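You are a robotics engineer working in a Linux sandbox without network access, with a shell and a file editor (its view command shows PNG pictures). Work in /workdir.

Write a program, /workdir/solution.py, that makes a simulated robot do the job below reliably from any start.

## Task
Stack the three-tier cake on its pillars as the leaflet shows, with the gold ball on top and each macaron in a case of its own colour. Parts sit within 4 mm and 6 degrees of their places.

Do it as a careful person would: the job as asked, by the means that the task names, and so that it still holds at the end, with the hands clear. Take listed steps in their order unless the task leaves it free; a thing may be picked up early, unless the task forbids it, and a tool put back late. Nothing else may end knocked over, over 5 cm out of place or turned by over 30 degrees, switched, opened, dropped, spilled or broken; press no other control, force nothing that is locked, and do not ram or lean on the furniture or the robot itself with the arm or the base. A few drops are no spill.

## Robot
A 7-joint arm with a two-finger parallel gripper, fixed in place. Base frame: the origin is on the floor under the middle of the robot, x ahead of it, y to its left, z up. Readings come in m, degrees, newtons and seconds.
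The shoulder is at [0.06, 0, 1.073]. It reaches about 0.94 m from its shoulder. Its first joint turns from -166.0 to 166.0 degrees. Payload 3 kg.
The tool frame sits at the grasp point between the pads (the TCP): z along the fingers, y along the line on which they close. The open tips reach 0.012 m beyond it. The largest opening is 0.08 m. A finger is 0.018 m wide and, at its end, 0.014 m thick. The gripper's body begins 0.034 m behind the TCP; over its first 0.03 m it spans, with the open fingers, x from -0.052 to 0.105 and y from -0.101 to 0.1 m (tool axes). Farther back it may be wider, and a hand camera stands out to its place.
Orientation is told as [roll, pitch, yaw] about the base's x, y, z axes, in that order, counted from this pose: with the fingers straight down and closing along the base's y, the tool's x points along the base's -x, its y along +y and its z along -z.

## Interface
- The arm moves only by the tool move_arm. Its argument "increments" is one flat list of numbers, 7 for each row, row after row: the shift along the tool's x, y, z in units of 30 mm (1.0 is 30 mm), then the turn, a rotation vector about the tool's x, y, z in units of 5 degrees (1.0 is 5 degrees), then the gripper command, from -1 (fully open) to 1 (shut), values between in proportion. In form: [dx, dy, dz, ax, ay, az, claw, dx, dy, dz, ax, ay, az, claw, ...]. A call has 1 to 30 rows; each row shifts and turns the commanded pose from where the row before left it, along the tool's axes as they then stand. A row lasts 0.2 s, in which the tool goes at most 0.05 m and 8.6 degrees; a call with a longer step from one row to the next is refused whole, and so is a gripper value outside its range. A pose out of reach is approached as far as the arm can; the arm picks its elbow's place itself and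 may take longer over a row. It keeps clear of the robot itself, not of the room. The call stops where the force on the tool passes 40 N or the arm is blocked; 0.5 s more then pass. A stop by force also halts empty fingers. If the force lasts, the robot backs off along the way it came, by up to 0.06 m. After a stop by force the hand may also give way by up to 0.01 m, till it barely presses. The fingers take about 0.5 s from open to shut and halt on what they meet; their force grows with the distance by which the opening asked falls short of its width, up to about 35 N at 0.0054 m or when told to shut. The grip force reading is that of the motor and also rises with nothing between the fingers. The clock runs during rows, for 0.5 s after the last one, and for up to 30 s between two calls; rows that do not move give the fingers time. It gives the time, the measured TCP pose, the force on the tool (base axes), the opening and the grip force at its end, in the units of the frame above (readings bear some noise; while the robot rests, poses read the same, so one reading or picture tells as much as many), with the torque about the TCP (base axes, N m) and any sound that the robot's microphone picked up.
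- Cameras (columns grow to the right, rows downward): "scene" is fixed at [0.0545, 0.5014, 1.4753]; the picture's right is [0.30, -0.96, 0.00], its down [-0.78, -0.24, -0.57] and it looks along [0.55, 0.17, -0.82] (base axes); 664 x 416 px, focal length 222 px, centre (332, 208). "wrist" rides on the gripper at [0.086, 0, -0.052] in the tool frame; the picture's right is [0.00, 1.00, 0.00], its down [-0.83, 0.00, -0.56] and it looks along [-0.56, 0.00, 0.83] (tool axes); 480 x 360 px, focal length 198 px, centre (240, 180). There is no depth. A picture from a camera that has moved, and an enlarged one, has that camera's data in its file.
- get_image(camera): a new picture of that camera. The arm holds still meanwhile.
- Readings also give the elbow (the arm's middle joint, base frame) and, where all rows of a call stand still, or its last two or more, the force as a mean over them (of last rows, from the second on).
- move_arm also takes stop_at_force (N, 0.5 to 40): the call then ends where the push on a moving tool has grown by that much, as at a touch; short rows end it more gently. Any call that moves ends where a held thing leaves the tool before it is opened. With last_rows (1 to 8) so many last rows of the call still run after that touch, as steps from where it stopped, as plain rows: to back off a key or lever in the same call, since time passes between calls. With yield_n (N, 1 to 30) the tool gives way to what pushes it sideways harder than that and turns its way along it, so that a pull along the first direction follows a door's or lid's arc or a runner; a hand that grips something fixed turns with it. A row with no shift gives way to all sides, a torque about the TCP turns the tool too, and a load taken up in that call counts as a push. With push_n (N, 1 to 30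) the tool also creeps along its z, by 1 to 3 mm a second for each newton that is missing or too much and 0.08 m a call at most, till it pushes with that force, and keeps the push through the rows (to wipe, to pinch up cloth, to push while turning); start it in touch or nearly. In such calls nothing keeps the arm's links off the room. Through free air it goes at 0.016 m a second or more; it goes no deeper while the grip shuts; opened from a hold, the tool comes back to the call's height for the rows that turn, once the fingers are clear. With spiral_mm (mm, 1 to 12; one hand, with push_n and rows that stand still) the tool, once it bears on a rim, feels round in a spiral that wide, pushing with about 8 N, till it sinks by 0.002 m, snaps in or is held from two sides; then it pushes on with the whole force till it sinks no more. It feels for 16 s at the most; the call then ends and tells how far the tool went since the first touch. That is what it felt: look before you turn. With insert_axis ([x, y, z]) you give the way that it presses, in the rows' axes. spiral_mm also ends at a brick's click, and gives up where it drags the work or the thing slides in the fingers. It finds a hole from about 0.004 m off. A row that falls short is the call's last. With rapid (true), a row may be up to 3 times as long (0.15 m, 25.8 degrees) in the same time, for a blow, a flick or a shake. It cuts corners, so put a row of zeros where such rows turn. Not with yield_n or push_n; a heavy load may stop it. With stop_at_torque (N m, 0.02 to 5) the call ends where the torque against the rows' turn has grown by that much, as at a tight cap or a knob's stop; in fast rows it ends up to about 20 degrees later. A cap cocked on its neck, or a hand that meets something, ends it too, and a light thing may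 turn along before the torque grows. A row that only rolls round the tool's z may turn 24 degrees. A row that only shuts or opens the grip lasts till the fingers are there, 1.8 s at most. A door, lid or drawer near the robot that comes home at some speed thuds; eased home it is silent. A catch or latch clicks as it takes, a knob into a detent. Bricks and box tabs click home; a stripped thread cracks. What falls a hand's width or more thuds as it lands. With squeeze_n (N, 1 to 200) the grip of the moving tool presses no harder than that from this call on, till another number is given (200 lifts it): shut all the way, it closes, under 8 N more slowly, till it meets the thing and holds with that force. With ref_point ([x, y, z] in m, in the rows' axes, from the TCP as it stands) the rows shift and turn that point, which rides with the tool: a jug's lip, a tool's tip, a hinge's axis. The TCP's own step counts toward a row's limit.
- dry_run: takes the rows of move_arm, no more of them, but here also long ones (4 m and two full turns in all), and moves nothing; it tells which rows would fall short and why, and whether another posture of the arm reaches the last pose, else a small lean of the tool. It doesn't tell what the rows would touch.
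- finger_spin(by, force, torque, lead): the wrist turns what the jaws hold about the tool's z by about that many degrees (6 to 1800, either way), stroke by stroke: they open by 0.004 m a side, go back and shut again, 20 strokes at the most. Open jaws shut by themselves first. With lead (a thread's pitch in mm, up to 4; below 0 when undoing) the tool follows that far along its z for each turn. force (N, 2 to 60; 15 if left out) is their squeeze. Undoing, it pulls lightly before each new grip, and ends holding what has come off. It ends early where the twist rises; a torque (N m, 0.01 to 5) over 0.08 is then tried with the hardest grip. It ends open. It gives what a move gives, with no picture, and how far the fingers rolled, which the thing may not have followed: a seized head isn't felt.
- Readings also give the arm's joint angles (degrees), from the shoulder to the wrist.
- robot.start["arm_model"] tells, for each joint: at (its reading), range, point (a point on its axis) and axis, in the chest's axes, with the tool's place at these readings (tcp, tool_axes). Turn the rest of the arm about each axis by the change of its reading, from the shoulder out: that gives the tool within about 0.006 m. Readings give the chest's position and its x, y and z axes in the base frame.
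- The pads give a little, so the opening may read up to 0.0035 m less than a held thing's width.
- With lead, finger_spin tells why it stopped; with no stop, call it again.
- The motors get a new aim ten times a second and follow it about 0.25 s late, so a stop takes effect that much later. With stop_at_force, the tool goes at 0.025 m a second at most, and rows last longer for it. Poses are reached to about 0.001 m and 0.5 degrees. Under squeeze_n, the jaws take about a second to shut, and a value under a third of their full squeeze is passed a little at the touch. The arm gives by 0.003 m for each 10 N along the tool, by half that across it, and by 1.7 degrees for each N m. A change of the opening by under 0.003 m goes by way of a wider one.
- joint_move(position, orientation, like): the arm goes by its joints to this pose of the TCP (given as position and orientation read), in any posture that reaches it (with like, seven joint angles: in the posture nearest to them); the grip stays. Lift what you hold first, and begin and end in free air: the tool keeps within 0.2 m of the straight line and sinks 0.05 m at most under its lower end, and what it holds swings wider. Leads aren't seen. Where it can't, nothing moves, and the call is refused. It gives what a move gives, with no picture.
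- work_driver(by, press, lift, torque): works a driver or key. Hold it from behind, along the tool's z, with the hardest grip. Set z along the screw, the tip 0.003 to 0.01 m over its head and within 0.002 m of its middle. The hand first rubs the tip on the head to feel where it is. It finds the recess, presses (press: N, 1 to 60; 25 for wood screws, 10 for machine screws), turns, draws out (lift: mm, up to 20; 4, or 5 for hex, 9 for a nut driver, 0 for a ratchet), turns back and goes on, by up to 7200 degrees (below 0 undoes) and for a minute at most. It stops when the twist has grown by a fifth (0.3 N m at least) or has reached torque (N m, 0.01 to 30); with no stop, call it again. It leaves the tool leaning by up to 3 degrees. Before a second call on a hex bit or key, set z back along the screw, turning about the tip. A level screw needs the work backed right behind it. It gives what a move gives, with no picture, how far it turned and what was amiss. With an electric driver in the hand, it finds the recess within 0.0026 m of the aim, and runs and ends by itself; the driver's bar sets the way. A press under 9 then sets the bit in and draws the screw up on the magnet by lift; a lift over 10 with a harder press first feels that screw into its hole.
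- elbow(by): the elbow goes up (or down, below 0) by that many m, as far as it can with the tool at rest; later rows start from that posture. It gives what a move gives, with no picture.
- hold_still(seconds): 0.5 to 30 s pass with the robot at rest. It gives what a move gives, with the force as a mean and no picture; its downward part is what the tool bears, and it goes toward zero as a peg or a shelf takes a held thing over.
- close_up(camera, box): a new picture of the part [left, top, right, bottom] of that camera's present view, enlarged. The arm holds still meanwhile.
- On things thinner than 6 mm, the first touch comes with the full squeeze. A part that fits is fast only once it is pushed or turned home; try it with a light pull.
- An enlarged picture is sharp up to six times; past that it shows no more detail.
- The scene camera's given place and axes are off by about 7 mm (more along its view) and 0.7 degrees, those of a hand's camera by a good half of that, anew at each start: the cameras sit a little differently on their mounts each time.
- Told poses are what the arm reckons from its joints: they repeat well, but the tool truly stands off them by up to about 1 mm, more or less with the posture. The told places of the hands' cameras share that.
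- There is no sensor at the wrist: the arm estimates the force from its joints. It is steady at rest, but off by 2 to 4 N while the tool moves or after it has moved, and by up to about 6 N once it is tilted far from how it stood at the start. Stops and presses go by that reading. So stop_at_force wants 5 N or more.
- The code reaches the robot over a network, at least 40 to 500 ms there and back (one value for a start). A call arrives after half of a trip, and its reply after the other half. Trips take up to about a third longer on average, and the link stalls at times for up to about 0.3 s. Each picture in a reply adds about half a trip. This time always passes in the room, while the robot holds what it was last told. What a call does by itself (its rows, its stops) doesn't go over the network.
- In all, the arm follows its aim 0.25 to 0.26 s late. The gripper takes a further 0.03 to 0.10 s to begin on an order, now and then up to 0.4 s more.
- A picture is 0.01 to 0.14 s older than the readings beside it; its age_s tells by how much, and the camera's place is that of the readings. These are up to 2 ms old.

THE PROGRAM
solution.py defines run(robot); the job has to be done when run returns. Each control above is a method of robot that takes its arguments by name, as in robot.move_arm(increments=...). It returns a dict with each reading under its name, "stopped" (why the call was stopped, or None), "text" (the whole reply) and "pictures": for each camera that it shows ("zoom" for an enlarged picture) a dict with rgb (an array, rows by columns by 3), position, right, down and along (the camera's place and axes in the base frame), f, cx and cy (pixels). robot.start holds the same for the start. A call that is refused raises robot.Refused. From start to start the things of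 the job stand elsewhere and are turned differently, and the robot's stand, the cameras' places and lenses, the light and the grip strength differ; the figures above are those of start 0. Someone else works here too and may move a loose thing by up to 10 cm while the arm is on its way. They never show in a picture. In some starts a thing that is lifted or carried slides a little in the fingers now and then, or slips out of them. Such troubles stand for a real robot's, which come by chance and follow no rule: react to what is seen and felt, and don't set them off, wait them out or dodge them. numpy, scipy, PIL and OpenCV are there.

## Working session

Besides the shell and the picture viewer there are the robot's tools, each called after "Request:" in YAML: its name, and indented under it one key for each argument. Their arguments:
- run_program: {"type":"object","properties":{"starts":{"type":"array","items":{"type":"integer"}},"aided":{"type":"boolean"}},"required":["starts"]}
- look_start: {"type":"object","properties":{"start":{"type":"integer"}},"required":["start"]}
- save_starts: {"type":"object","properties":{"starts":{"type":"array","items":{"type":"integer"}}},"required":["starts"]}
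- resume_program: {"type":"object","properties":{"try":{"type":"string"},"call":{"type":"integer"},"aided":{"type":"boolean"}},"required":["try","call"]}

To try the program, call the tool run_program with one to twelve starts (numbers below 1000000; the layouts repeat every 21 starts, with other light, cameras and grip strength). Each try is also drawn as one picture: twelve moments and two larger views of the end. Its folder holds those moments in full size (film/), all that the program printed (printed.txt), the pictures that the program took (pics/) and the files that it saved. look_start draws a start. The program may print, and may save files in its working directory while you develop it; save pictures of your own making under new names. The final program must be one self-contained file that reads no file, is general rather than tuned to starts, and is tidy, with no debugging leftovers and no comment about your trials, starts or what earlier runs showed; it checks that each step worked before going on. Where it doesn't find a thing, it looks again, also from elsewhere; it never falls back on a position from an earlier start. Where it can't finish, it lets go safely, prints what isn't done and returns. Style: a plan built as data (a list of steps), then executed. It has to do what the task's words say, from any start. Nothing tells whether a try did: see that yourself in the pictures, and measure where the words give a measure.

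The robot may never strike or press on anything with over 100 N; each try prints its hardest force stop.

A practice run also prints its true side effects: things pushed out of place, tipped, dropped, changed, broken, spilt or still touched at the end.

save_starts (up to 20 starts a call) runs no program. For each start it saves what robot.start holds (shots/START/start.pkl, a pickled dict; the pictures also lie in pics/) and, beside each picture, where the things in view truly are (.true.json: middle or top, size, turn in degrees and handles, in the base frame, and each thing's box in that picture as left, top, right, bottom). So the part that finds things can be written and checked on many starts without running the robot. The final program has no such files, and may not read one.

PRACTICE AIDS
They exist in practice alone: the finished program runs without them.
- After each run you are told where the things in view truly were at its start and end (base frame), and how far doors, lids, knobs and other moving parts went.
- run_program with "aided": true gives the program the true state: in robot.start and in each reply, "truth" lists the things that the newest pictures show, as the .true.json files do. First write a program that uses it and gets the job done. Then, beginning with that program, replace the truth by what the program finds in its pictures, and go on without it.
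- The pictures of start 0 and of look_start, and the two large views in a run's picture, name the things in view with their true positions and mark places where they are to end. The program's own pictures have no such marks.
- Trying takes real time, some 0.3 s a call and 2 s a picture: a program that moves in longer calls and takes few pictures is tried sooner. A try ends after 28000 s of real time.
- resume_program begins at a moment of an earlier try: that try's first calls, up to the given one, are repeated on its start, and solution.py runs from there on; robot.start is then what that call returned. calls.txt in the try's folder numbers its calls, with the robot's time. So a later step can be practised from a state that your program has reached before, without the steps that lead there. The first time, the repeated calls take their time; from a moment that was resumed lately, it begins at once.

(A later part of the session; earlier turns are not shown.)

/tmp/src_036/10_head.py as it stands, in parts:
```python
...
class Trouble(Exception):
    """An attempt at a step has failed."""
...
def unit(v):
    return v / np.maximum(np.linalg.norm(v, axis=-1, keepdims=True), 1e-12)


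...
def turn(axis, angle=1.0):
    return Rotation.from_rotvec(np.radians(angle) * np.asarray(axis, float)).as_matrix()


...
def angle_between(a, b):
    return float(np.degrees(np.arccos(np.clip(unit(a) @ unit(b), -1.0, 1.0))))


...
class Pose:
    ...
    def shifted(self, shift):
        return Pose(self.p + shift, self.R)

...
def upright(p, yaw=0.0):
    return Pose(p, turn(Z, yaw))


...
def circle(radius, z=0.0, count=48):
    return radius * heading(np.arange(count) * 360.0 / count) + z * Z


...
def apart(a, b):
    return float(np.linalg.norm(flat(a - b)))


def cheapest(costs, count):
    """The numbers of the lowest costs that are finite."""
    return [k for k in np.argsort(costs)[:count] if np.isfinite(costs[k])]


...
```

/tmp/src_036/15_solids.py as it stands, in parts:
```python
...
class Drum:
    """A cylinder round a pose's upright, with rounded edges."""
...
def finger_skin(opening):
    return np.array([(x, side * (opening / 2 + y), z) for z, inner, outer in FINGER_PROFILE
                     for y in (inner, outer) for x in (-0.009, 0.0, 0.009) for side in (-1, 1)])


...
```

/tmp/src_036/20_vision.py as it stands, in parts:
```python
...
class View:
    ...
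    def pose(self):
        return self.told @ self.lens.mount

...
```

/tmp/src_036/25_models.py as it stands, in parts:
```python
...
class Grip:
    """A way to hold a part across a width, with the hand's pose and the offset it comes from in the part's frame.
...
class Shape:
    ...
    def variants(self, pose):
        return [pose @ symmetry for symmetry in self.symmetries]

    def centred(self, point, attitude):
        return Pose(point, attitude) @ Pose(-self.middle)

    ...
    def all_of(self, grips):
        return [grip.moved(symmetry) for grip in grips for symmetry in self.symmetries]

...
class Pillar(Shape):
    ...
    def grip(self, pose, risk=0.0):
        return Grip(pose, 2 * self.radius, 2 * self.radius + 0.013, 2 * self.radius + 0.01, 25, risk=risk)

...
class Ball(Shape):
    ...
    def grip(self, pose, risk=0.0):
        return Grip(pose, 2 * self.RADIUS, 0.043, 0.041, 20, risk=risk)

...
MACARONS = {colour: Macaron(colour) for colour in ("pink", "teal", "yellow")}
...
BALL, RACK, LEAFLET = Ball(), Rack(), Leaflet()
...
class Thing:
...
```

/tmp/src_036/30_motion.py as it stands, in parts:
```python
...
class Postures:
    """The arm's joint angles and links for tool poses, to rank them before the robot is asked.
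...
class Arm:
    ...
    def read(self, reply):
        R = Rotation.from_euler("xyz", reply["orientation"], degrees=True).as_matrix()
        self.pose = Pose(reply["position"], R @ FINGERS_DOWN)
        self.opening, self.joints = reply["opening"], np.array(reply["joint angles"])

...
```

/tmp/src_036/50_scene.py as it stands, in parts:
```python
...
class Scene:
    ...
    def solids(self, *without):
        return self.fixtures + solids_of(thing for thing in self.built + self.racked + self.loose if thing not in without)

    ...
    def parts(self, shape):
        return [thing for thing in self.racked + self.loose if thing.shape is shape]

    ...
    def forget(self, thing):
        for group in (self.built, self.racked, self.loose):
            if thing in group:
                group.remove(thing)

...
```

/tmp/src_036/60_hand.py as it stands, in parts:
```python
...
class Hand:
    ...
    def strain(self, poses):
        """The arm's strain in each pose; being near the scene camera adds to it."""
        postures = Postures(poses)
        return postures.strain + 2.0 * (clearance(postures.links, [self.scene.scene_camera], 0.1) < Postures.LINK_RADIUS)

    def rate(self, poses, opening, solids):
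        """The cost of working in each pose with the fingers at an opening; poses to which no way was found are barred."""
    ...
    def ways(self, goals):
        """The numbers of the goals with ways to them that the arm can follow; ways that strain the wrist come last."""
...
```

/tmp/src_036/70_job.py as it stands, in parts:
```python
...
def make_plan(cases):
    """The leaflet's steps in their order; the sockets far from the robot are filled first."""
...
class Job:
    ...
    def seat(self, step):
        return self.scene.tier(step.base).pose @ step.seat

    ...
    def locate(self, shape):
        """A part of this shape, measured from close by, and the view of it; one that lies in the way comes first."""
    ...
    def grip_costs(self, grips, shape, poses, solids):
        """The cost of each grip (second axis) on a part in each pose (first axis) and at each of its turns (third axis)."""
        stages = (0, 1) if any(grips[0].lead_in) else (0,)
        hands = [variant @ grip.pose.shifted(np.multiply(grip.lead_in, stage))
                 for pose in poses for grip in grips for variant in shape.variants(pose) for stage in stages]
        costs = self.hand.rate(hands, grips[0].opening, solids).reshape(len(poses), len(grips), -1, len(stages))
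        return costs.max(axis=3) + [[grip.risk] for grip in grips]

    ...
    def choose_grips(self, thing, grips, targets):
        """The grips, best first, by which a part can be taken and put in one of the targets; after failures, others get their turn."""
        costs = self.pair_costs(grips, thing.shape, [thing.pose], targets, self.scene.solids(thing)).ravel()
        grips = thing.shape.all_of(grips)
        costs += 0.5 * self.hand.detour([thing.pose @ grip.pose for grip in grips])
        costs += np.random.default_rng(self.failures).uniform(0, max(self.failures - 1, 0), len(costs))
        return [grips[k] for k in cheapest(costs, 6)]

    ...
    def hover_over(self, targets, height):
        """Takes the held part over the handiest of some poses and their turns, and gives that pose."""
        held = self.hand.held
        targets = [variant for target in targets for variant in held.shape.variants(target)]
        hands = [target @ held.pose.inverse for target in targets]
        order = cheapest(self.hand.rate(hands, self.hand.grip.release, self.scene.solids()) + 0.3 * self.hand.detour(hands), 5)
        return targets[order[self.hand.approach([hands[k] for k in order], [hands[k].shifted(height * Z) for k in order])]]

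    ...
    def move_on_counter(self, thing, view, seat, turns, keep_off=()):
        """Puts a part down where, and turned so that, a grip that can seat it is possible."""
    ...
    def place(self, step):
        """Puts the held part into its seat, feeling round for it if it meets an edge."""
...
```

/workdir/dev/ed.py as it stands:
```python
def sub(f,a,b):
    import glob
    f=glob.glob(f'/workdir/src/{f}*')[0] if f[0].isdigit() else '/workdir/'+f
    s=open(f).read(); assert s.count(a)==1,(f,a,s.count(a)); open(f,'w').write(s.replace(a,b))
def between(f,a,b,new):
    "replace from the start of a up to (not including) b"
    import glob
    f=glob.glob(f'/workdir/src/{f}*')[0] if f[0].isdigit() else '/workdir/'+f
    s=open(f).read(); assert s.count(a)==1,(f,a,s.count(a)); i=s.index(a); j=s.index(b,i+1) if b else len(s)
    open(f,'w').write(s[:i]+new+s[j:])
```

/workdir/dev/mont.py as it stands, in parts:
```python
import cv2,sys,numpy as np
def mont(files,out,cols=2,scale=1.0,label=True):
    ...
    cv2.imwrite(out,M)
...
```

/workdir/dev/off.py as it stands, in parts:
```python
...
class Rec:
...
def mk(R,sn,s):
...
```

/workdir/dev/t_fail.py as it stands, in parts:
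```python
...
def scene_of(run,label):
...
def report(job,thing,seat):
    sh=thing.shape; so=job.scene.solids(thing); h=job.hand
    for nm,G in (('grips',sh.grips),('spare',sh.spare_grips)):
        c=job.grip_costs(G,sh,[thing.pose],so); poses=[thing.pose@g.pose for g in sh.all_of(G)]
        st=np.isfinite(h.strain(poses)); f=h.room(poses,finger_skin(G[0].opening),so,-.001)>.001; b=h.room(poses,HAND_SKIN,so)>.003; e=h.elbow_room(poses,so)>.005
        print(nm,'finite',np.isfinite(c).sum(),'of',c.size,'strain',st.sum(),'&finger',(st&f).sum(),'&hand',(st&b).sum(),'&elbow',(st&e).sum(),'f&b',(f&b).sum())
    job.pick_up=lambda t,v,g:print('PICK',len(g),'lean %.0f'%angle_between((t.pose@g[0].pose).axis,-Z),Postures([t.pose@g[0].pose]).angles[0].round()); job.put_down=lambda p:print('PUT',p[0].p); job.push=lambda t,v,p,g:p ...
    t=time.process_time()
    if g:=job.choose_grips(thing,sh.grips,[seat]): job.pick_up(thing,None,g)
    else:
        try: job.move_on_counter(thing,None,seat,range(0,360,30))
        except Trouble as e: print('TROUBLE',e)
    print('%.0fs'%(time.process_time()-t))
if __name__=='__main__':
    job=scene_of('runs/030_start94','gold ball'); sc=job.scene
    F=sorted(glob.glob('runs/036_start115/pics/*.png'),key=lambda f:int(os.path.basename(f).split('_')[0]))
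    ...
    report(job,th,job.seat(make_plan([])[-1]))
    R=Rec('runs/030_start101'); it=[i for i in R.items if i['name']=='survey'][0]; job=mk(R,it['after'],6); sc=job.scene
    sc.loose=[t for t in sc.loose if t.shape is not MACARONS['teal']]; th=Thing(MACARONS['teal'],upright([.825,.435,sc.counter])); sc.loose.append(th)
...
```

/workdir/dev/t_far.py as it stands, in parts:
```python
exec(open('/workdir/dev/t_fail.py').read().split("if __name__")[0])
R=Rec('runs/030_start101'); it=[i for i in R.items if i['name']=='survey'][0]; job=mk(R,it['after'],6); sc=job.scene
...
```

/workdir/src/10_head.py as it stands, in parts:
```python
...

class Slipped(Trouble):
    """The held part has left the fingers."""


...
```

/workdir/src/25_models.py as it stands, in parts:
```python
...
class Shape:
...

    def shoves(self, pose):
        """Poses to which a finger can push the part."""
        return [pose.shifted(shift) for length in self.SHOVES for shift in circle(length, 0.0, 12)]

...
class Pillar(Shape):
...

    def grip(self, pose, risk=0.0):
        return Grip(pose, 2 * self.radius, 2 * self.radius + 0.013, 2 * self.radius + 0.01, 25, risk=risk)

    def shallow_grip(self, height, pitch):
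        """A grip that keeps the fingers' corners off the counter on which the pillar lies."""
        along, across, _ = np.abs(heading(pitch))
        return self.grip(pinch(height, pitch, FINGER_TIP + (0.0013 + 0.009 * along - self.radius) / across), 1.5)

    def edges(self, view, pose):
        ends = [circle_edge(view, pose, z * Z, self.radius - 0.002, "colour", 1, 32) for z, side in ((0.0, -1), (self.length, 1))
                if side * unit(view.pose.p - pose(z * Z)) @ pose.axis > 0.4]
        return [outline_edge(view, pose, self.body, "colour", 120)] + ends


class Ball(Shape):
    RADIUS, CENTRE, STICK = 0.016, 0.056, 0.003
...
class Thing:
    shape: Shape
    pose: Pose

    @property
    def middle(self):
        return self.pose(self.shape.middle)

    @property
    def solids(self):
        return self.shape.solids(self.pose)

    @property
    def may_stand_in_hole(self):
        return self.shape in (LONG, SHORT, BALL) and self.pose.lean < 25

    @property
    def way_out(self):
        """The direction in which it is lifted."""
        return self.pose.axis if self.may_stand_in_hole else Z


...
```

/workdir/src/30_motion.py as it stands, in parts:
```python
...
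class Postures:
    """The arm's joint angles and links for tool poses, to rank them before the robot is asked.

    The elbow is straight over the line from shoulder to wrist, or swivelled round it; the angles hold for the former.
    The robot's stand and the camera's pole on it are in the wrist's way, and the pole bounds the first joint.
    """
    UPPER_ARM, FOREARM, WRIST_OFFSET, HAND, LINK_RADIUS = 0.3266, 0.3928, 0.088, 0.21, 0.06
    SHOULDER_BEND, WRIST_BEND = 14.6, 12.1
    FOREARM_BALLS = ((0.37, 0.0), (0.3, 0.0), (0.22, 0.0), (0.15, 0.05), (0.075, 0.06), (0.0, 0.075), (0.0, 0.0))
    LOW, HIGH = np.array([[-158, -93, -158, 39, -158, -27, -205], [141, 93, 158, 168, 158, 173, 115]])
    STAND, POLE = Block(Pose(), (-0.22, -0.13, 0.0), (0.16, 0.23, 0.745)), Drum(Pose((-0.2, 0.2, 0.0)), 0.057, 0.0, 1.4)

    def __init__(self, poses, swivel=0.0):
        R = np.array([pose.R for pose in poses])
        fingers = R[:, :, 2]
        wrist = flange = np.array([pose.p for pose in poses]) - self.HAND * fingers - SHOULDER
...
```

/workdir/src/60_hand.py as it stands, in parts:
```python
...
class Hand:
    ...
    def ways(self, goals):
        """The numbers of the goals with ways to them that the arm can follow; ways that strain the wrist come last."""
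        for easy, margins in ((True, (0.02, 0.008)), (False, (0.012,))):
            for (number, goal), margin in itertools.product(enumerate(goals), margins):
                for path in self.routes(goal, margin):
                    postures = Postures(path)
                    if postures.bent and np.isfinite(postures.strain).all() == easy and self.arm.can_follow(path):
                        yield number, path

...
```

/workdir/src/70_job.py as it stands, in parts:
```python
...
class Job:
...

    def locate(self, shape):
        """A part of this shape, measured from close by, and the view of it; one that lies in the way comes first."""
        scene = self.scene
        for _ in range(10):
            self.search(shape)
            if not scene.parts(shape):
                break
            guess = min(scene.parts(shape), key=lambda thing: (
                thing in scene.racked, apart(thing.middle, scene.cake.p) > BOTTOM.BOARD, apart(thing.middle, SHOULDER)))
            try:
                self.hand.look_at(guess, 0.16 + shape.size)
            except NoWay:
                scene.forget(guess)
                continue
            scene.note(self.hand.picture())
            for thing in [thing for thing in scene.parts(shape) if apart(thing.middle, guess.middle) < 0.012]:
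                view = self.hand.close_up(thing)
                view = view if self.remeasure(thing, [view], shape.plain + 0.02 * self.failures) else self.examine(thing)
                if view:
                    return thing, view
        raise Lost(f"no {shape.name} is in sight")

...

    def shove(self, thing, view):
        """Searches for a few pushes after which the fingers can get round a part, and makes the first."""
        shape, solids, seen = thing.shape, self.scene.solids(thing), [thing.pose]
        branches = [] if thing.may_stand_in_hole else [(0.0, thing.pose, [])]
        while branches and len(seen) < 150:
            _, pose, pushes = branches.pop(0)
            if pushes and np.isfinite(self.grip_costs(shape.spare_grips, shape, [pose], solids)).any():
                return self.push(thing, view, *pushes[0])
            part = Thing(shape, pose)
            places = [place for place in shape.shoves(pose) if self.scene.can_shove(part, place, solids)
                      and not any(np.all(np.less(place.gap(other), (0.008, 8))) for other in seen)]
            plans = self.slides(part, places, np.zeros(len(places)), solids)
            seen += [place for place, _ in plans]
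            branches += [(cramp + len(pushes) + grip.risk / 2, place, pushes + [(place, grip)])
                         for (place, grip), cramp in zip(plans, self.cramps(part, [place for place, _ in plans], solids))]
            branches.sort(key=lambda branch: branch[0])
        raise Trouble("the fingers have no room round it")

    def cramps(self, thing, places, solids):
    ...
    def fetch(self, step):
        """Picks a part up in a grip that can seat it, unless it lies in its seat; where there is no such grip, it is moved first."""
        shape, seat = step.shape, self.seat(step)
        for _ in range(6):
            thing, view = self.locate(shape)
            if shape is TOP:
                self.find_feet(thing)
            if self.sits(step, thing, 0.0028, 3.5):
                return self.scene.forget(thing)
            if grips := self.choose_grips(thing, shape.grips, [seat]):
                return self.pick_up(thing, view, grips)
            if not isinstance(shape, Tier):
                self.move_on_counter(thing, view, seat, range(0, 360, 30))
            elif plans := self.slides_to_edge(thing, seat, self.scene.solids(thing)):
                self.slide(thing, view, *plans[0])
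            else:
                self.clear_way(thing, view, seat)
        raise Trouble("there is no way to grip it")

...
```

```bash
cd /workdir; cat dev/t_carry.py; cat dev/off.py; sed -n 62,186p src/50*.py; cat runs/036_start117/printed.txt; grep -n -i "block\|force" runs/036_start117/calls.txt | cut -c1-260 | head -20
```

```text
exec(open('/workdir/dev/off.py').read())
np.set_printoptions(precision=0,suppress=True)
for d in sorted(glob.glob('runs/027*')+glob.glob('runs/030*')):
    R=Rec(d)
    for k,it in enumerate(R.items):
        if it['name']=='measure_held' and 'tier' in it['after']['held'][0][0] and it['after']['pose'][0][2]>.8 and apart(it['after']['pose'][0],it['after']['built'][0][1][0])>.15:
            sn=it['after']; job=mk(R,sn,6); h=job.hand; h.arm.can_follow=lambda p:True; h.arm.move=lambda p,*a,**k:res.append(p); h.settle=lambda:None; h.unbend=lambda:False
            sh=h.held.shape; h.grip=sh.grips[0]; res=[]
            step=[s for s in make_plan([]) if s.shape is sh][0]; t=time.process_time()
            try: job.hover_over([job.seat(step)],step.depth+sh.headroom)
            except Trouble as e: print(d,e); continue
            P=Postures(res[0]); q=P.angles
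            print(d[5:],sh.name[:3],'q4min %.0f q6max %.0f'%(q[:,3].min(),q[:,5].max()),'strain %.1f ends %.1f %.1f'%(P.strain.max(),P.strain[0],P.strain[-1]),'end',q[-1],len(q),'%.1fs'%(time.process_time()-t))
import sys,glob,json,time,pickle; sys.path.insert(0,'/workdir/dev')
for f in sorted(glob.glob('/workdir/src/[1-8]*.py')): exec(compile(open(f).read(),f,'exec'))
import util
from mont import mont
np.set_printoptions(precision=4,suppress=True,linewidth=170)
def truth0(s): return json.load(open(f'/workdir/shots/{s}/pics/000_scene.true.json'))['things']
def canvas(view,scale=1): return cv2.resize(np.uint8(view.rgb[:,:,::-1]),None,fx=scale,fy=scale,interpolation=cv2.INTER_CUBIC)
def overlay(view,shape,pose,scale=1,col=(0,255,0),im=None,solids=()):
    if im is None: im=canvas(view,scale)
    for e in Gauge(shape,[view],solids).edges(pose):
        for u in view.project(pose(e.points)): cv2.circle(im,tuple(np.int32(((u+.5)*scale-.5)*8)),5,col,-1,cv2.LINE_AA,3)
    return im
def survey_views(s):
    cal=pickle.load(open('/workdir/dev/cals.pkl','rb'))[s]
    lens=Lens(cal[2]); lens.mount=Pose(cal[0],cal[1])
    fs=sorted(glob.glob(f'/workdir/runs/009_start{s}/pics/*.png'))
    V=[View(util.load(f),lens,.08) for f in fs[1:]]
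    return V,upright(cal[3],cal[4])

SHAPES={s.name:s for s in [*MACARONS.values(),LONG,SHORT,BOTTOM,MIDDLE,TOP,BALL,RACK]}
class Rec:
    def __init__(s,d):
        s.d=d; r=pickle.load(open(d+'/rec.pkl','rb')); s.items=r['items']; s.truth=r['truth']; s.start=r.get('start')
        s.files=[f for f in sorted(glob.glob(d+'/pics/*.png'),key=lambda f:int(f.split('/')[-1].split('_')[0])) if not f.split('/')[-1].startswith('000')]
    def lens(s,snap):
        l=Lens(snap['white']); l.mount=Pose(*snap['mount']); return l
    def view(s,n,snap,opening=None): return View(util.load(s.files[n]),s.lens(snap),snap['opening'] if opening is None else opening)
    def un(s,x,snap):
        if isinstance(x,list): return [s.un(y,snap) for y in x]
        if isinstance(x,tuple):
            if x[0]=='view': return s.view(x[1],snap,x[2])
            if x[0]=='pose': return Pose(*x[1])
            if x[0]=='thing': return Thing(SHAPES[x[1]],Pose(*x[2]))
            if x[0]=='shape': return SHAPES[x[1]]
        return x
    def scene(s,snap):
        sc=Scene.__new__(Scene); sc.counter=snap['counter']; sc.fixtures=[]; sc.covered=[]
        for k,d in snap['fixtures']:
            f=globals()[k].__new__(globals()[k]); f.__dict__.update(d)
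            if k=='Block': f.corners=Pose(f.centre,f.axes)(box_skin(*zip(-f.half,f.half),1.0)); sc.fixtures.append(f)
        sc.scene_camera=Drum(Pose([0,3,3]),.05,0,.1); sc.cases=snap.get('cases') or next((i['result'] for i in s.items if i['name']=='survey' and 'result' in i),[])
        for g in ('built','racked','loose'): setattr(sc,g,[Thing(SHAPES[n],Pose(*p)) for n,p in snap[g]])
        sc.front,sc.side=(snap.get(k) and Pose(*snap[k]) for k in ('front','side'))
        return sc
    def true(s,n,shape,near):
        T=[t for t in s.truth[n] if t['name']==shape.name.replace('gold ','chocolate ')]
        return min(T,key=lambda t:np.linalg.norm(np.array(t['centre'])-near)) if T else None
def sheet(ims,cols,out='/tmp/m.png',scale=1):
    ims=[cv2.resize(i,None,fx=scale,fy=scale,interpolation=cv2.INTER_AREA) for i in ims]
    while len(ims)%cols: ims.append(ims[0]*0)
    cv2.imwrite(out,np.vstack([np.hstack(ims[i:i+cols]) for i in range(0,len(ims),cols)]))
np.set_printoptions(precision=0,suppress=True)
class RB:
    def __init__(s,st): s.start=st
def mk(R,sn,s):
    job=Job(RB(pickle.load(open(f'shots/{s}/start.pkl','rb')))); job.scene=job.hand.scene=R.scene(sn)
    job.arm.aim=Pose(*sn['aim']); job.arm.pose=Pose(*sn['pose']); job.arm.opening=sn['opening']
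    if sn['held']: job.hand.held=Thing(SHAPES[sn['held'][0][0]],Pose(*sn['held'][0][1]))
    job.hand.lens=R.lens(sn)
    return job

    def missing(self, shape):
        """Whether fewer parts of a shape are known than the job has."""
        return sum(thing.shape is shape for thing in self.built + self.racked + self.loose) < shape.count

    def used_up(self, shape):
        return sum(thing.shape is shape for thing in self.built) >= shape.count

    def forget(self, thing):
        for group in (self.built, self.racked, self.loose):
            if thing in group:
                group.remove(thing)

    @staticmethod
    def carry(group, pose):
        change = pose @ group[0].pose.inverse
        for thing in group:
            thing.pose = change @ thing.pose

    def note_edges(self, views):
        """The counter's edge toward the robot, its end on the left of the cake, and where it is covered."""
        cake, solids = self.cake.p, self.solids()
        self.front = find_brink(views, solids, cake, azimuth(cake) - 90 + span(45, 15), (-0.5, 0.5))
        if self.front:
            self.side = find_brink(views, solids, self.front(self.front.inverse(cake) * X), [self.front.yaw - 90], (-0.25, -0.01))
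        if not (self.front and self.side):
            raise Trouble("the counter's edges aren't clear in the pictures")
        dark = np.unique(np.round(np.vstack([spot_slate(view, self.counter) for view in views]) / 0.02), axis=0) * 0.02
        self.covered = [Drum(Pose(p), 0.02, -0.02, 0.02) for p in dark if self.inland(p) > 0.02]

    def note_rack(self, view):
        solids = self.fixtures + solids_of(self.built)
        for guess in spot_rack(view, self.counter):
            if view.shows(view.project(RACK.solids(guess)[0].corners)).all() and apart(guess.p, self.cake.p) > BOTTOM.BOARD + 0.03:
                pose, support = measure_rack(view, guess, solids)
                if support > 0.5 and self.racked:
                    self.carry(self.racked, pose)
                elif support > 0.5:
                    self.racked = [Thing(RACK, pose)] + [Thing(shape, pose @ place) for shape, place in RACK.stock()]

    def sightings(self, view):
        """The parts on the counter that a view shows."""
        solids = self.fixtures + solids_of(self.built + self.racked)

        def free(point):
            return apart(point, SHOULDER) < 0.98 and self.inland(point) > 0 and not hidden(point[None], view.pose.p, solids, 0.005)[0]

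        def spots(colour, height, radius):
            return [flat(p) + self.counter * Z for p in spot_discs(view, colour, self.counter + height, radius, self.cake) if free(p)]

        found = [(MIDDLE, *measure_loose(MIDDLE, [view], pose, solids), 0.33)
                 for pose in spot_sockets(MIDDLE, view, chart_below(view, self.counter + MIDDLE.height)) if free(pose(MIDDLE.middle))]
        found += [(TOP, *measure_loose(TOP, [view], upright(p), solids, 0.015), 0.45) for p in spots("blue", 0.05, 0.03)]
        for colour, shape in MACARONS.items():
            found += [(shape, *measure_loose(shape, [view], upright(p), solids), 0.33) for p in spots(colour, 0.018, 0.013)]
        found += [(BALL, *measure_ball([view], p + BALL.RADIUS * Z, solids), 0.7) for p in spots("gold", BALL.RADIUS, 0.011)]
        return [Thing(shape, pose) for shape, pose, support, least in sorted(found, key=lambda entry: entry[3] - entry[2])
                if support > least and view.shows(view.project(pose(shape.skin))).mean() > 0.85]

    def support(self, thing, view):
        """How well a view bears a thing out; middling where it doesn't show the thing's place plainly."""
        points, solids = thing.pose(thing.shape.skin), self.solids(thing)
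        in_plain_view = (angle_between(view.pose.p - thing.middle, Z) < 40 and view.shows(view.project(points)).all()
                         and hidden(points, view.pose.p, solids).mean() < 0.3)
        return Gauge(thing.shape, [view], solids).fit(thing.pose, (2, 2, 2, 2, 2, 2))[1] if in_plain_view else 0.5

    def rests(self, thing, slack=0.002):
        """Whether a part touches something without being sunk into it, unless that may be a hole."""
        gap, sinking = (min(clearance(points, self.solids(thing)), points[:, 2].min() - self.counter)
                        for points in map(thing.pose, (thing.shape.skin, thing.shape.flesh)))
        return gap < 5 * slack and (sinking > -slack or thing.may_stand_in_hole)

    def admit(self, thing, pose, views):
        """Gives a part a measured pose, raised out of the counter, if it rests there and shows its colour."""
        shape, rough = thing.shape, thing.pose
        pose = pose.unspun if 45 < pose.lean < 135 else pose
        thing.pose = pose.shifted(max(self.counter + shape.resting(shape.middle)[2] - pose(shape.middle)[2], 0.0) * Z)
        if isinstance(shape, Tier) or (self.rests(thing) and Gauge(shape, views, self.solids(thing)).tint(pose) > 0.35):
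            return True
        thing.pose = rough
        return False

    def note(self, view):
        """Brings the loose things and the rack up to date with a view; where two would overlap, the surer or larger counts."""
        self.note_rack(view)
        supports = {thing: self.support(thing, view) for thing in self.loose}
        doubtful = self.sightings(view) + [thing for thing in self.loose if 0.4 <= supports[thing] < 0.8]
        self.loose = [thing for thing in self.loose if supports[thing] >= 0.8]
        for thing in sorted(doubtful, key=lambda thing: not isinstance(thing.shape, Tier)):
            vacant = clearance(thing.middle[None], solids_of(self.racked[:1] + self.loose)) > 0.003
            if vacant and (thing in supports or self.admit(thing, thing.pose, [view])):
                self.loose.append(thing)
        self.loose = [thing for thing in self.loose if not self.used_up(thing.shape)]

    def nests(self, shape):
        """Poses in the holes and hollows into which a part may have dropped."""
        if isinstance(shape, Macaron):
            return [self.cake @ spin(yaw) @ Pose(self.cases[0][1]) for yaw in range(0, 360, 30)]
        holes = [rack.pose @ place for rack in self.racked[:1] for _, place in RACK.stock()]
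        holes += [tier.pose @ floor for tier in self.built if isinstance(tier.shape, Tier) for floor in tier.shape.socket_floors]
        return [] if isinstance(shape, Tier) else holes

    def strays(self, shape, views, point):
        """Where a lost part may lie near a point, the likeliest first; the board's gold is first masked, as it drowns the rest."""
        parts = [thing for thing in self.built if not isinstance(thing.shape, Tier)] + self.racked[1:] + self.loose
        known = [thing.pose(thing.shape.skin) for thing in parts] + [block.corners for block in self.fixtures]
        known += [self.cake(place + circle(BOTTOM.CASE_RADIUS)) for colour, place in self.cases if MACARONS[colour] is shape]
        solids, board = self.solids(), self.cake(circle(BOTTOM.BOARD, BOTTOM.BOARD_TOP))

        def vacant(pose):
            middle = pose(shape.middle)
            return apart(middle, point) < 0.36 and self.inland(middle) > -0.005 and clearance(middle[None], solids_of(parts)) > 0.004

        def tinted(pose):
            return np.mean([view.sample(shape.colour, view.project(pose(shape.middle + circle(shape.width / 4)))) for view in views]) > 0.3

        guesses = [pose for masks in (known + [board], known) for pose in spot_strays(shape, views, point, masks, solids)]
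        found = [measure_stray(shape, views, guess, solids) for guess in guesses + self.nests(shape) if vacant(guess)]
        things = []
        for pose, support in sorted(found, key=lambda entry: -entry[1]):
            thing = Thing(shape, pose)
            new = clearance(thing.middle[None], solids_of(things)) > 0
            if support > 0.55 and new and vacant(pose) and tinted(pose) and self.rests(thing, 0.004):
                things.append(thing)
        return things[:4]
teal macaron into case 6: it slipped from the fingers
top tier onto the short pillars: the arm was stopped: stopped in row 10: the arm was blocked; the commanded pose is now the measured one
top tier onto the short pillars: the arm was stopped: stopped in row 3: the force on the tool passed its limit at 40 N (the readings are from after the stop); the commanded pose is now the measured one
top tier onto the short pillars: the arm was stopped: stopped in row 11: the arm was blocked; the commanded pose is now the measured one
The cake is stacked.
```

```bash
cd /workdir; tail -n 150 runs/036_start117/calls.txt | cut -c1-200 | head -110; cat > dev/t_carry2.py <<'E'
exec(open('/workdir/dev/off.py').read())
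np.set_printoptions(precision=0,suppress=True)
for d in ['runs/030_start100']:
    R=Rec(d)
    for k,it in enumerate(R.items):
        if it['name']=='measure_held' and 'top' in it['after']['held'][0][0] and it['after']['pose'][0][2]>.8 and apart(it['after']['pose'][0],it['after']['built'][0][1][0])>.15:
            sn=it['after']; job=mk(R,sn,6); h=job.hand; h.arm.can_follow=lambda p:True; h.settle=lambda:None; h.unbend=lambda:False
            sh=h.held.shape; h.grip=sh.grips[0]
            def travel(*goals):
                print('start',Postures([h.arm.aim]).angles[0],(h.arm.aim.p*1000))
                for n,p in h.ways(goals):
                    P=Postures(p); q=P.angles; j=q[:,5].argmax()
                    print(n,'q4min %.0f q6max %.0f'%(q[:,3].min(),q[:,5].max()),'strain %.1f ends %.1f %.1f'%(P.strain.max(),P.strain[0],P.strain[-1]),'end',q[-1],'peak',q[j],p[j].p*1000,j,len(q))
                return 0
            h.travel=travel
            step=[s for s in make_plan([]) if s.shape is sh][0]
            job.hover_over([job.seat(step)],step.depth+sh.headroom)
E
OMP_NUM_THREADS=1 python dev/t_carry2.py
```

```text
650 964.4 s move_arm
651 965.5 s move_arm
652 965.6 s close_up
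653 966.8 s move_arm
654 970.3 s move_arm
655 971.5 s move_arm
656 971.7 s get_image
657 973.9 s move_arm
658 980.6 s move_arm
659 982.7 s move_arm
660 984.1 s move_arm
661 985.8 s move_arm
662 986.9 s move_arm
663 987.2 s dry_run
664 989.4 s move_arm
665 989.6 s get_image
666 991.6 s close_up
667 992.1 s dry_run
668 998.8 s move_arm
669 1000.5 s move_arm
670 1000.6 s close_up
671 1001.2 s dry_run
672 1003.5 s move_arm
673 1003.7 s close_up
674 1005.3 s dry_run
675 1009.8 s move_arm
676 1010.9 s move_arm
677 1011.0 s close_up
678 1012.2 s move_arm
679 1015.7 s move_arm
680 1017.0 s move_arm
681 1017.1 s get_image
682 1021.5 s move_arm
683 1022.6 s move_arm
684 1024.1 s move_arm
685 1025.8 s move_arm
686 1027.8 s move_arm
687 1028.6 s dry_run
688 1032.9 s move_arm
689 1033.0 s close_up
690 1034.1 s dry_run
691 1040.9 s move_arm
692 1043.5 s move_arm
693 1044.7 s move_arm
694 1046.1 s move_arm
695 1047.8 s elbow
696 1048.3 s dry_run
697 1055.3 s move_arm
698 1057.6 s move_arm
699 1058.8 s elbow
700 1058.9 s close_up
701 1061.5 s move_arm
702 1063.5 s move_arm
703 1065.8 s move_arm
704 1067.7 s move_arm
705 1070.4 s move_arm
706 1071.8 s move_arm
707 1073.5 s move_arm
708 1074.8 s move_arm
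709 1075.1 s dry_run
710 1079.4 s move_arm
711 1079.5 s get_image
712 1080.5 s close_up
713 1081.0 s dry_run
714 1084.2 s move_arm
715 1084.4 s close_up
716 1085.2 s dry_run
717 1087.4 s move_arm
718 1087.6 s close_up
719 1088.7 s dry_run
720 1093.1 s move_arm
721 1094.4 s move_arm
722 1094.6 s close_up
723 1095.7 s move_arm
724 1099.2 s move_arm
725 1100.5 s move_arm
726 1100.6 s get_image
727 1105.1 s move_arm
728 1106.1 s move_arm
729 1107.6 s move_arm
730 1109.3 s move_arm
731 1111.3 s move_arm
732 1112.0 s dry_run
733 1116.3 s move_arm
734 1116.5 s close_up
735 1117.5 s dry_run
736 1124.3 s move_arm
737 1127.0 s move_arm
738 1128.7 s move_arm
739 1130.4 s elbow
740 1130.7 s dry_run
741 1135.4 s move_arm
742 1135.6 s close_up
743 1136.1 s close_up
744 1138.8 s move_arm
745 1140.6 s move_arm
746 1143.9 s move_arm
747 1145.8 s move_arm
748 1148.5 s move_arm
749 1150.0 s move_arm
750 1151.6 s move_arm
751 1152.9 s move_arm
752 1153.0 s close_up
753 1153.5 s dry_run
754 1157.3 s move_arm
755 1157.5 s close_up
756 1158.1 s dry_run
757 1162.3 s move_arm
758 1164.2 s joint_move
759 1164.4 s get_image
start [ 107.   34.    0.  130.  -96.   89. -106.] [114. 518. 859.]
0 q4min 40 q6max 170 strain 1.7 ends 0.8 0.2 end [ 19.  50.   0.  74.  50. 135. -51.] peak [ 47.  61.   0.  40.   7. 170. -83.] [ 387.  375. 1079.] 27 38
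0 q4min 74 q6max 155 strain 0.8 ends 0.8 0.2 end [ 19.  50.   0.  74.  50. 135. -51.] peak [ 48.  36.   0.  80.   3. 155. -87.] [ 338.  319. 1099.] 28 42
0 q4min 74 q6max 151 strain 1.0 ends 0.8 0.2 end [ 19.  50.   0.  74.  50. 135. -51.] peak [ 48.  30.   0.  90.   3. 151. -87.] [ 317.  297. 1099.] 29 44
0 q4min 40 q6max 170 strain 1.7 ends 0.8 0.2 end [ 19.  50.   0.  74.  50. 135. -51.] peak [ 47.  61.   0.  40.   7. 170. -83.] [ 387.  375. 1079.] 27 38
0 q4min 74 q6max 152 strain 0.8 ends 0.8 0.2 end [ 19.  50.   0.  74.  50. 135. -51.] peak [ 48.  37.   0.  81.   3. 152. -87.] [ 338.  319. 1079.] 27 40
0 q4min 74 q6max 148 strain 1.0 ends 0.8 0.2 end [ 19.  50.   0.  74.  50. 135. -51.] peak [ 48.  31.   0.  91.   3. 148. -87.] [ 317.  297. 1079.] 28 42
1 q4min 131 q6max 90 strain 0.8 ends 0.8 0.7 end [  75.    6.    0.  146.  -93.   89. -118.] peak [  87.    6.    0.  146.  -92.   90. -118.] [ 291.  401. 1002.] 18 25
1 q4min 132 q6max 92 strain 0.9 ends 0.8 0.7 end [  75.    6.    0.  146.  -93.   89. -118.] peak [  93.   -1.   -0.  155.  -88.   92. -116.] [ 257.  358. 1002.] 17 26
1 q4min 128 q6max 89 strain 0.8 ends 0.8 0.7 end [  75.    6.    0.  146.  -93.   89. -118.] peak [  75.    6.    0.  146.  -93.   89. -118.] [ 372.  348. 1003.] 31 32
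1 q4min 133 q6max 92 strain 0.9 ends 0.8 0.7 end [  75.    6.    0.  146.  -93.   89. -118.] peak [  97.   -2.   -0.  156.  -88.   92. -116.] [ 231.  361. 1001.] 15 25
1 q4min 131 q6max 90 strain 0.8 ends 0.8 0.7 end [  75.    6.    0.  146.  -93.   89. -118.] peak [  87.    9.    0.  146.  -92.   90. -116.] [291. 401. 983.] 15 22
1 q4min 133 q6max 91 strain 0.9 ends 0.8 0.7 end [  75.    6.    0.  146.  -93.   89. -118.] peak [  92.    2.    0.  154.  -88.   91. -114.] [257. 358. 987.] 15 24
1 q4min 124 q6max 89 strain 0.8 ends 0.8 0.7 end [  75.    6.    0.  146.  -93.   89. -118.] peak [  75.    6.    0.  146.  -93.   89. -118.] [ 372.  348. 1003.] 25 26
1 q4min 133 q6max 92 strain 0.9 ends 0.8 0.7 end [  75.    6.    0.  146.  -93.   89. -118.] peak [  95.    2.    0.  156.  -88.   92. -113.] [239. 358. 984.] 15 25
2 q4min 69 q6max 159 strain 1.6 ends 0.8 1.6 end [ 16.  -6.  -0. 160. 116.  79. -68.] peak [ 65.  43.   0.  69.  -1. 159. -91.] [ 251.  409. 1099.] 26 49
2 q4min 89 q6max 151 strain 1.9 ends 0.8 1.6 end [ 16.  -6.  -0. 160. 116.  79. -68.] peak [ 65.  31.   0.  89.  -2. 151. -92.] [ 235.  356. 1099.] 26 50
2 q4min 92 q6max 150 strain 1.9 ends 0.8 1.6 end [ 16.  -6.  -0. 160. 116.  79. -68.] peak [ 64.  29.   0.  92.  -2. 150. -92.] [ 234.  345. 1099.] 27 51
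2 q4min 70 q6max 157 strain 1.6 ends 0.8 1.6 end [ 16.  -6.  -0. 160. 116.  79. -68.] peak [ 65.  44.   0.  70.  -0. 157. -91.] [ 251.  409. 1079.] 25 47
2 q4min 90 q6max 149 strain 1.9 ends 0.8 1.6 end [ 16.  -6.  -0. 160. 116.  79. -68.] peak [ 65.  32.   0.  90.  -2. 149. -91.] [ 235.  356. 1079.] 25 48
2 q4min 93 q6max 147 strain 1.9 ends 0.8 1.6 end [ 16.  -6.  -0. 160. 116.  79. -68.] peak [ 64.  30.   0.  93.  -2. 147. -92.] [ 234.  345. 1079.] 26 49
```

```bash
cd /workdir; cat > /tmp/e.py <<'E'
exec(open('/workdir/dev/ed.py').read())
# carry
sub('30','''    @property
    def strain(self):
''','''    @property
    def easy(self):
        """Whether the joints keep within their limits, and the wrist is hardly folded farther on the way than is easy, or than at its ends."""
        folds = self.angles[:, 5]
        return np.isfinite(self.strain).all() and folds.max() < max(self.EASY_FOLD, folds[0], folds[-1]) + 2

    @property
    def strain(self):
''')
sub('30','SHOULDER_BEND, WRIST_BEND = 14.6, 12.1','SHOULDER_BEND, WRIST_BEND, EASY_FOLD = 14.6, 12.1, 160')
sub('60','np.isfinite(postures.strain).all() == easy','postures.easy == easy')
# ball
sub('25','''    def grip(self, pose, risk=0.0):
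        return Grip(pose, 2 * self.RADIUS, 0.043, 0.041, 20, risk=risk)
''','''    def grip(self, pose, risk=0.0):
        return Grip(pose, 2 * self.RADIUS, 0.043, 0.041, 20, risk=risk)

    def topples(self, pose):
        return pose.lean > 140

    def shoves(self, pose):
        """A stick that stands up is pushed over, the way it leans."""
        if not self.topples(pose):
            return super().shoves(pose)
        return [pose.shifted(shift) for shift in circle(0.045, 0.0, 12) if unit(shift) @ pose.axis < 0.1]

    def backs(self, start, place):
        return [start(0.018 * Z) - 2 * self.STICK * unit(place.p - start.p)] if self.topples(start) else super().backs(start, place)
''')
sub('25','''    def shoves(self, pose):
        """Poses to which a finger can push the part."""
''','''    def topples(self, pose):
        """Whether a push makes the part fall into its resting pose."""
        return False

    def shoves(self, pose):
        """Poses to which a finger can push the part."""
''')
sub('70','''            if pushes and np.isfinite(self.grip_costs(shape.spare_grips, shape, [pose], solids)).any():
''','''            if pushes and (shape.topples(pose) or np.isfinite(self.grip_costs(shape.spare_grips, shape, [pose], solids)).any()):
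''')
# make room
sub('10','''class Slipped(Trouble):''','''class Cramped(Trouble):
    """The hand can't get at a part."""


class Slipped(Trouble):''')
sub('70','''        raise Trouble("the fingers have no room round it")
''','''        raise Cramped("the fingers have no room round it")

    def make_room(self, thing, seat):
        """Takes away one of the small parts that keep the arm from a part, for the grip that the fewest of them hinder."""
        scene, shape, grips = self.scene, thing.shape, thing.shape.all_of(thing.shape.spare_grips)
        others = [other for other in scene.racked[1:] + scene.loose if other is not thing and not isinstance(other.shape, Tier)]
        costs = self.grip_costs(shape.spare_grips, shape, [thing.pose], scene.solids(thing, *others)).ravel()
        hands = [thing.pose @ grips[k].pose for k in cheapest(costs, 300)]
        hindered = np.isinf([self.hand.rate(hands, grips[0].opening, other.solids) for other in others if hands])
        if not (hindered.size and hindered.any(axis=0).all()):
            raise Cramped("the fingers have no room round it")
        hindrance = others[hindered[:, hindered.sum(axis=0).argmin()].argmax()]
        other, view = self.locate(hindrance.shape, hindrance.middle)
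        self.move_on_counter(other, view, seat.shifted(0.1 * Z), range(0, 360, 30), [Drum(Pose(thing.middle), 0.12, -0.05, 0.05)])
''')
sub('70','''    def locate(self, shape):
        """A part of this shape, measured from close by, and the view of it; one that lies in the way comes first."""
''','''    def locate(self, shape, near=None):
        """A part of this shape, measured from close by, and the view of it: the one near a point, or first one that lies in the way."""
''')
sub('70','''            guess = min(scene.parts(shape), key=lambda thing: (
''','''            guess = min(scene.parts(shape), key=lambda thing: apart(thing.middle, near) if near is not None else (
''')
sub('70','''                self.move_on_counter(thing, view, seat, range(0, 360, 30))
            elif plans''','''                self.rearrange(thing, view, seat)
            elif plans''')
sub('70','''    def shove(self, thing, view):
''','''    def rearrange(self, thing, view, seat):
        """Moves a small part that no grip can seat as it lies or, where that has failed before, one that hems it in."""
        try:
            self.move_on_counter(thing, view, seat, range(0, 360, 30))
        except Cramped:
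            if self.failures < 2:
                raise
            self.make_room(thing, seat)

    def shove(self, thing, view):
''')
E
python /tmp/e.py; cat > dev/t_fix.py <<'E'
exec(open('/workdir/dev/t_fail.py').read().split("if __name__")[0])
if sys.argv[1]=='ball':
    job=scene_of('runs/030_start94','gold ball'); sc=job.scene
    for lean in (179,170,160,150,142,135,125,115):
      for yaw in (0,140):
        th=Thing(BALL,BALL.centred(np.array([.756,.036,sc.counter+.016]),turn(Z,yaw)@turn(Y,lean))); sc.loose=[th]
        print('lean',lean,yaw,end=' ')
        job.pick_up=lambda t,v,g:print('PICK',len(g),'lean %.0f'%angle_between((t.pose@g[0].pose).axis,-Z),end=' '); job.put_down=lambda p:print('PUT',p[0].p,end=' ')
        job.push=lambda t,v,p,g:print('PUSH',(p.p-t.pose.p)*1000,'stick',-t.pose.axis,'tips z',round(1000*((t.pose@g.pose)(finger_skin(0))[:,2].min()-sc.counter)),'hand lean %.0f'%angle_between((t.pose@g.pose).axis,-Z),g.risk,end=' ')
        t=time.process_time()
        try: job.move_on_counter(th,None,job.seat(make_plan([])[-1]),range(0,360,30))
        except Trouble as e: print('TROUBLE',e,end=' ')
        print('%.0fs'%(time.process_time()-t))
else:
    R=Rec('runs/030_start101'); it=[i for i in R.items if i['name']=='survey'][0]; job=mk(R,it['after'],6); sc=job.scene
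    sc.loose=[t for t in sc.loose if t.shape is not MACARONS['teal']]; th=Thing(MACARONS['teal'],upright([.825,.435,sc.counter])); sc.loose.append(th)
    seat=job.seat(make_plan(sc.cases)[3]); job.failures=2
    job.locate=lambda shape,near=None:(min(sc.parts(shape),key=lambda t:apart(t.middle,near)),None)
    def pick(t,v,g):
        global held
        print('PICK',t.shape.name,t.pose.p,len(g),'lean %.0f'%angle_between((t.pose@g[0].pose).axis,-Z),'height',g[0].pose.p,Postures([t.pose@g[0].pose]).angles[0].round()); sc.forget(t); held=t,g[0]
    def put(p):
        t,g=held; V=[v for q in p for v in t.shape.variants(q)]; c=job.hand.rate([v@g.pose for v in V],g.release,sc.solids()); v=V[c.argmin()]
        print('PUT',v(t.shape.middle),'lean',v.lean,c.min()); sc.loose.append(Thing(t.shape,v))
    job.pick_up,job.put_down=pick,put; job.push=lambda t,v,p,g:(print('PUSH',t.shape.name,p.p),setattr(t,'pose',p))
    for k in range(7):
        t=time.process_time(); th=sc.parts(MACARONS['teal'])[0]
        if g:=job.choose_grips(th,th.shape.grips,[seat]): print('FINAL',th.pose.p); break
        try: job.rearrange(th,None,seat)
        except Trouble as e: print('TROUBLE',e); break
        print('%.0fs'%(time.process_time()-t))
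E
export OMP_NUM_THREADS=1; python dev/t_fix.py ball > /tmp/a.txt 2>&1 & python dev/t_fix.py mac > /tmp/b.txt 2>&1 &  python dev/t_carry.py > /tmp/c.txt 2>&1; wait; cat /tmp/a.txt /tmp/b.txt /tmp/c.txt
```

```text
lean 179 0 PUSH [-22.5  -38.97   0.  ] stick [-0.02 -0.    1.  ] tips z 49 hand lean 0 0.0 3s
lean 179 140 PUSH [ 0. 45.  0.] stick [ 0.01 -0.01  1.  ] tips z 49 hand lean 0 0.0 3s
lean 170 0 PUSH [-22.5  -38.97   0.  ] stick [-0.17 -0.    0.98] tips z 48 hand lean 0 0.0 3s
lean 170 140 PUSH [22.5  38.97  0.  ] stick [ 0.13 -0.11  0.98] tips z 48 hand lean 0 0.0 2s
lean 160 0 PUSH [-22.5   38.97   0.  ] stick [-0.34 -0.    0.94] tips z 47 hand lean 0 0.0 2s
lean 160 140 PUSH [22.5  38.97  0.  ] stick [ 0.26 -0.22  0.94] tips z 47 hand lean 0 0.0 2s
lean 150 0 PUSH [-45.   0.   0.] stick [-0.5  -0.    0.87] tips z 44 hand lean 0 0.0 2s
lean 150 140 PICK 6 lean 48 PUT [0.54 0.12 0.74] 2s
lean 142 0 PICK 6 lean 22 PUT [0.54 0.12 0.74] 2s
lean 142 140 PICK 6 lean 22 PUT [0.54 0.12 0.74] 2s
lean 135 0 PICK 6 lean 24 PUT [0.54 0.12 0.74] 2s
lean 135 140 PICK 6 lean 24 PUT [0.54 0.12 0.74] 2s
lean 125 0 PICK 6 lean 14 PUT [0.54 0.12 0.74] 2s
lean 125 140 PICK 6 lean 14 PUT [0.54 0.12 0.74] 2s
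lean 115 0 PICK 6 lean 13 PUT [0.54 0.12 0.74] 2s
lean 115 140 PICK 6 lean 26 PUT [0.54 0.12 0.74] 2s
PICK long pillar [0.69 0.28 0.75] 6 lean 65 height [-0.01  0.    0.1 ] [ 8. 59.  0. 69. 58. 89. 47.]
PUT [ 0.75 -0.11  0.75] lean 90.00000000000003 1.9779924880676436
22s
PICK long pillar [0.66 0.31 0.75] 6 lean 45 height [-0.01  0.    0.11] [  17.   40.    0.   97.   58.   57. -126.]
PUT [0.52 0.2  0.75] lean 89.99999999999999 3.834317546571398
21s
PICK long pillar [0.63 0.34 0.75] 6 lean 55 height [-0.01  0.    0.1 ] [17. 53.  0. 75. 47. 86. 45.]
PUT [0.52 0.07 0.75] lean 90.00000000000003 3.642871084474198
19s
PICK teal macaron [0.82 0.43 0.74] 4 lean 50 height [-0.   -0.    0.02] [29. 82.  0. 43. 68. 25. 92.]
PUT [0.6  0.1  0.76] lean 34.999999999999986 0.11228163156413194
16s
FINAL [0.61 0.1  0.75]
027_start10 mid q4min 47 q6max 159 strain 0.8 ends 0.7 0.8 end [ 22.  25.   0. 135.  96.  88. -71.] 44 0.2s
027_start10 mid q4min 78 q6max 145 strain 0.8 ends 0.7 0.8 end [ 22.  25.   0. 135.  96.  88. -71.] 45 0.5s
027_start10 top q4min 75 q6max 128 strain 1.0 ends 0.9 0.3 end [  77.   50.    0.   75.  -58.  127. -134.] 26 0.3s
027_start11 mid q4min 69 q6max 131 strain 0.7 ends 0.7 0.2 end [ 71.  60.   0.  69. -47. 130.  56.] 29 0.2s
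027_start11 top q4min 78 q6max 133 strain 0.7 ends 0.6 0.2 end [  71.   48.    0.   78.  -51.  133. -129.] 31 0.3s
027_start12 mid q4min 81 q6max 123 strain 0.5 ends 0.5 0.2 end [ 63.  54.   0.  81. -51. 122.  57.] 32 0.3s
027_start12 top q4min 57 q6max 161 strain 1.3 ends 0.5 0.2 end [ 15.  53.   0.  67.  48. 138. -50.] 43 0.5s
027_start13 mid q4min 61 q6max 152 strain 0.9 ends 0.7 0.9 end [ 26.  19.   0. 147. 101.  88. -76.] 43 0.4s
027_start13 top q4min 78 q6max 131 strain 0.6 ends 0.4 0.2 end [  83.   48.    0.   78.  -52.  131. -130.] 25 0.3s
027_start14 mid q4min 76 q6max 127 strain 0.6 ends 0.6 0.2 end [  67.   57.    0.   76.  -49.  126. -124.] 31 0.2s
027_start14 top q4min 85 q6max 128 strain 0.8 ends 0.6 0.2 end [  67.   43.    0.   85.  -52.  128. -129.] 34 0.3s
027_start15 mid q4min 56 q6max 137 strain 0.8 ends 0.8 0.3 end [  75.   67.    0.   56.  -46.  137. -127.] 28 0.2s
027_start15 top q4min 68 q6max 158 strain 1.2 ends 0.7 0.3 end [ 24.  31.   0. 107.  62. 113. -54.] 44 0.4s
027_start16 mid q4min 78 q6max 126 strain 0.7 ends 0.6 0.2 end [  68.   56.    0.   78.  -49.  125. -123.] 31 0.2s
027_start16 top q4min 73 q6max 156 strain 1.2 ends 0.5 0.3 end [ 15.  39.   0.  94.  55. 123. -52.] 43 0.4s
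027_start18 mid q4min 73 q6max 147 strain 1.0 ends 0.6 0.9 end [ 29.  23.   0. 138. 103.  86. -72.] 44 0.6s
027_start18 top q4min 66 q6max 131 strain 1.1 ends 0.9 0.3 end [  81.   55.    0.   66.  -59.  131. -137.] 25 0.3s
030_start100 mid q4min 77 q6max 125 strain 0.8 ends 0.8 0.2 end [  68.   56.    0.   77.  -49.  125. -123.] 22 0.2s
030_start100 top q4min 74 q6max 155 strain 0.8 ends 0.8 0.2 end [ 19.  50.   0.  74.  50. 135. -51.] 42 0.8s
030_start101 mid q4min 57 q6max 137 strain 0.7 ends 0.7 0.3 end [  75.   67.    0.   57.  -46.  136. -127.] 22 0.2s
030_start101 top q4min 105 q6max 115 strain 0.7 ends 0.7 0.3 end [  82.   32.    0.  105.  -61.  115. -128.] 24 0.2s
030_start102 mid q4min 59 q6max 154 strain 1.1 ends 0.7 0.9 end [ 29.  23.   0. 139. 104.  85. -73.] 44 0.6s
030_start102 top q4min 66 q6max 131 strain 0.9 ends 0.9 0.3 end [  81.   55.    0.   66.  -58.  131. -137.] 22 0.2s
030_start103 mid q4min 44 q6max 161 strain 0.9 ends 0.9 0.7 end [ 16.  27.   0. 132.  91.  90. -69.] 42 0.3s
030_start103 top q4min 86 q6max 121 strain 0.9 ends 0.9 0.3 end [  73.   43.    0.   86.  -60.  121. -132.] 22 0.2s
030_start20 mid q4min 74 q6max 147 strain 0.8 ends 0.8 0.8 end [ 22.  25.   0. 136.  97.  88. -71.] 44 0.5s
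030_start20 top q4min 77 q6max 126 strain 1.3 ends 1.3 0.3 end [  77.   49.    0.   77.  -59.  126. -135.] 24 0.2s
030_start89 mid q4min 74 q6max 148 strain 1.2 ends 0.7 0.9 end [ 26.  19.   0. 147. 101.  88. -76.] 44 0.6s
030_start89 top q4min 112 q6max 109 strain 0.7 ends 0.7 0.4 end [  89.   28.    0.  112.  -66.  109. -126.] 23 0.3s
030_start93 mid q4min 51 q6max 158 strain 1.2 ends 1.0 1.0 end [ 36.  22.   0. 140. 110.  84. -74.] 46 0.6s
030_start93 top q4min 79 q6max 122 strain 1.1 ends 1.1 0.3 end [  87.   48.    0.   79.  -63.  122. -135.] 21 0.2s
030_start94 mid q4min 73 q6max 148 strain 0.8 ends 0.8 0.8 end [ 22.  25.   0. 136.  97.  88. -71.] 45 0.6s
030_start94 top q4min 76 q6max 126 strain 0.8 ends 0.8 0.3 end [  77.   49.    0.   76.  -59.  126. -134.] 25 0.2s
030_start96 mid q4min 84 q6max 121 strain 0.7 ends 0.7 0.2 end [  63.   52.    0.   84.  -52.  121. -123.] 22 0.1s
030_start96 top q4min 68 q6max 154 strain 0.7 ends 0.7 0.2 end [ 15.  53.   0.  68.  49. 138. -50.] 42 0.7s
030_start97 mid q4min 73 q6max 148 strain 1.1 ends 0.7 0.9 end [ 26.  19.   0. 146. 101.  88. -76.] 44 0.6s
030_start97 top q4min 98 q6max 118 strain 0.7 ends 0.7 0.3 end [  86.   36.    0.   98.  -59.  118. -128.] 24 0.2s
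030_start99 mid q4min 58 q6max 136 strain 0.7 ends 0.7 0.2 end [  76.   66.    0.   58.  -46.  136. -126.] 22 0.1s
030_start99 top q4min 120 q6max 105 strain 0.8 ends 0.8 0.4 end [  85.   23.    0.  120.  -70.  105. -125.] 23 0.2s
```

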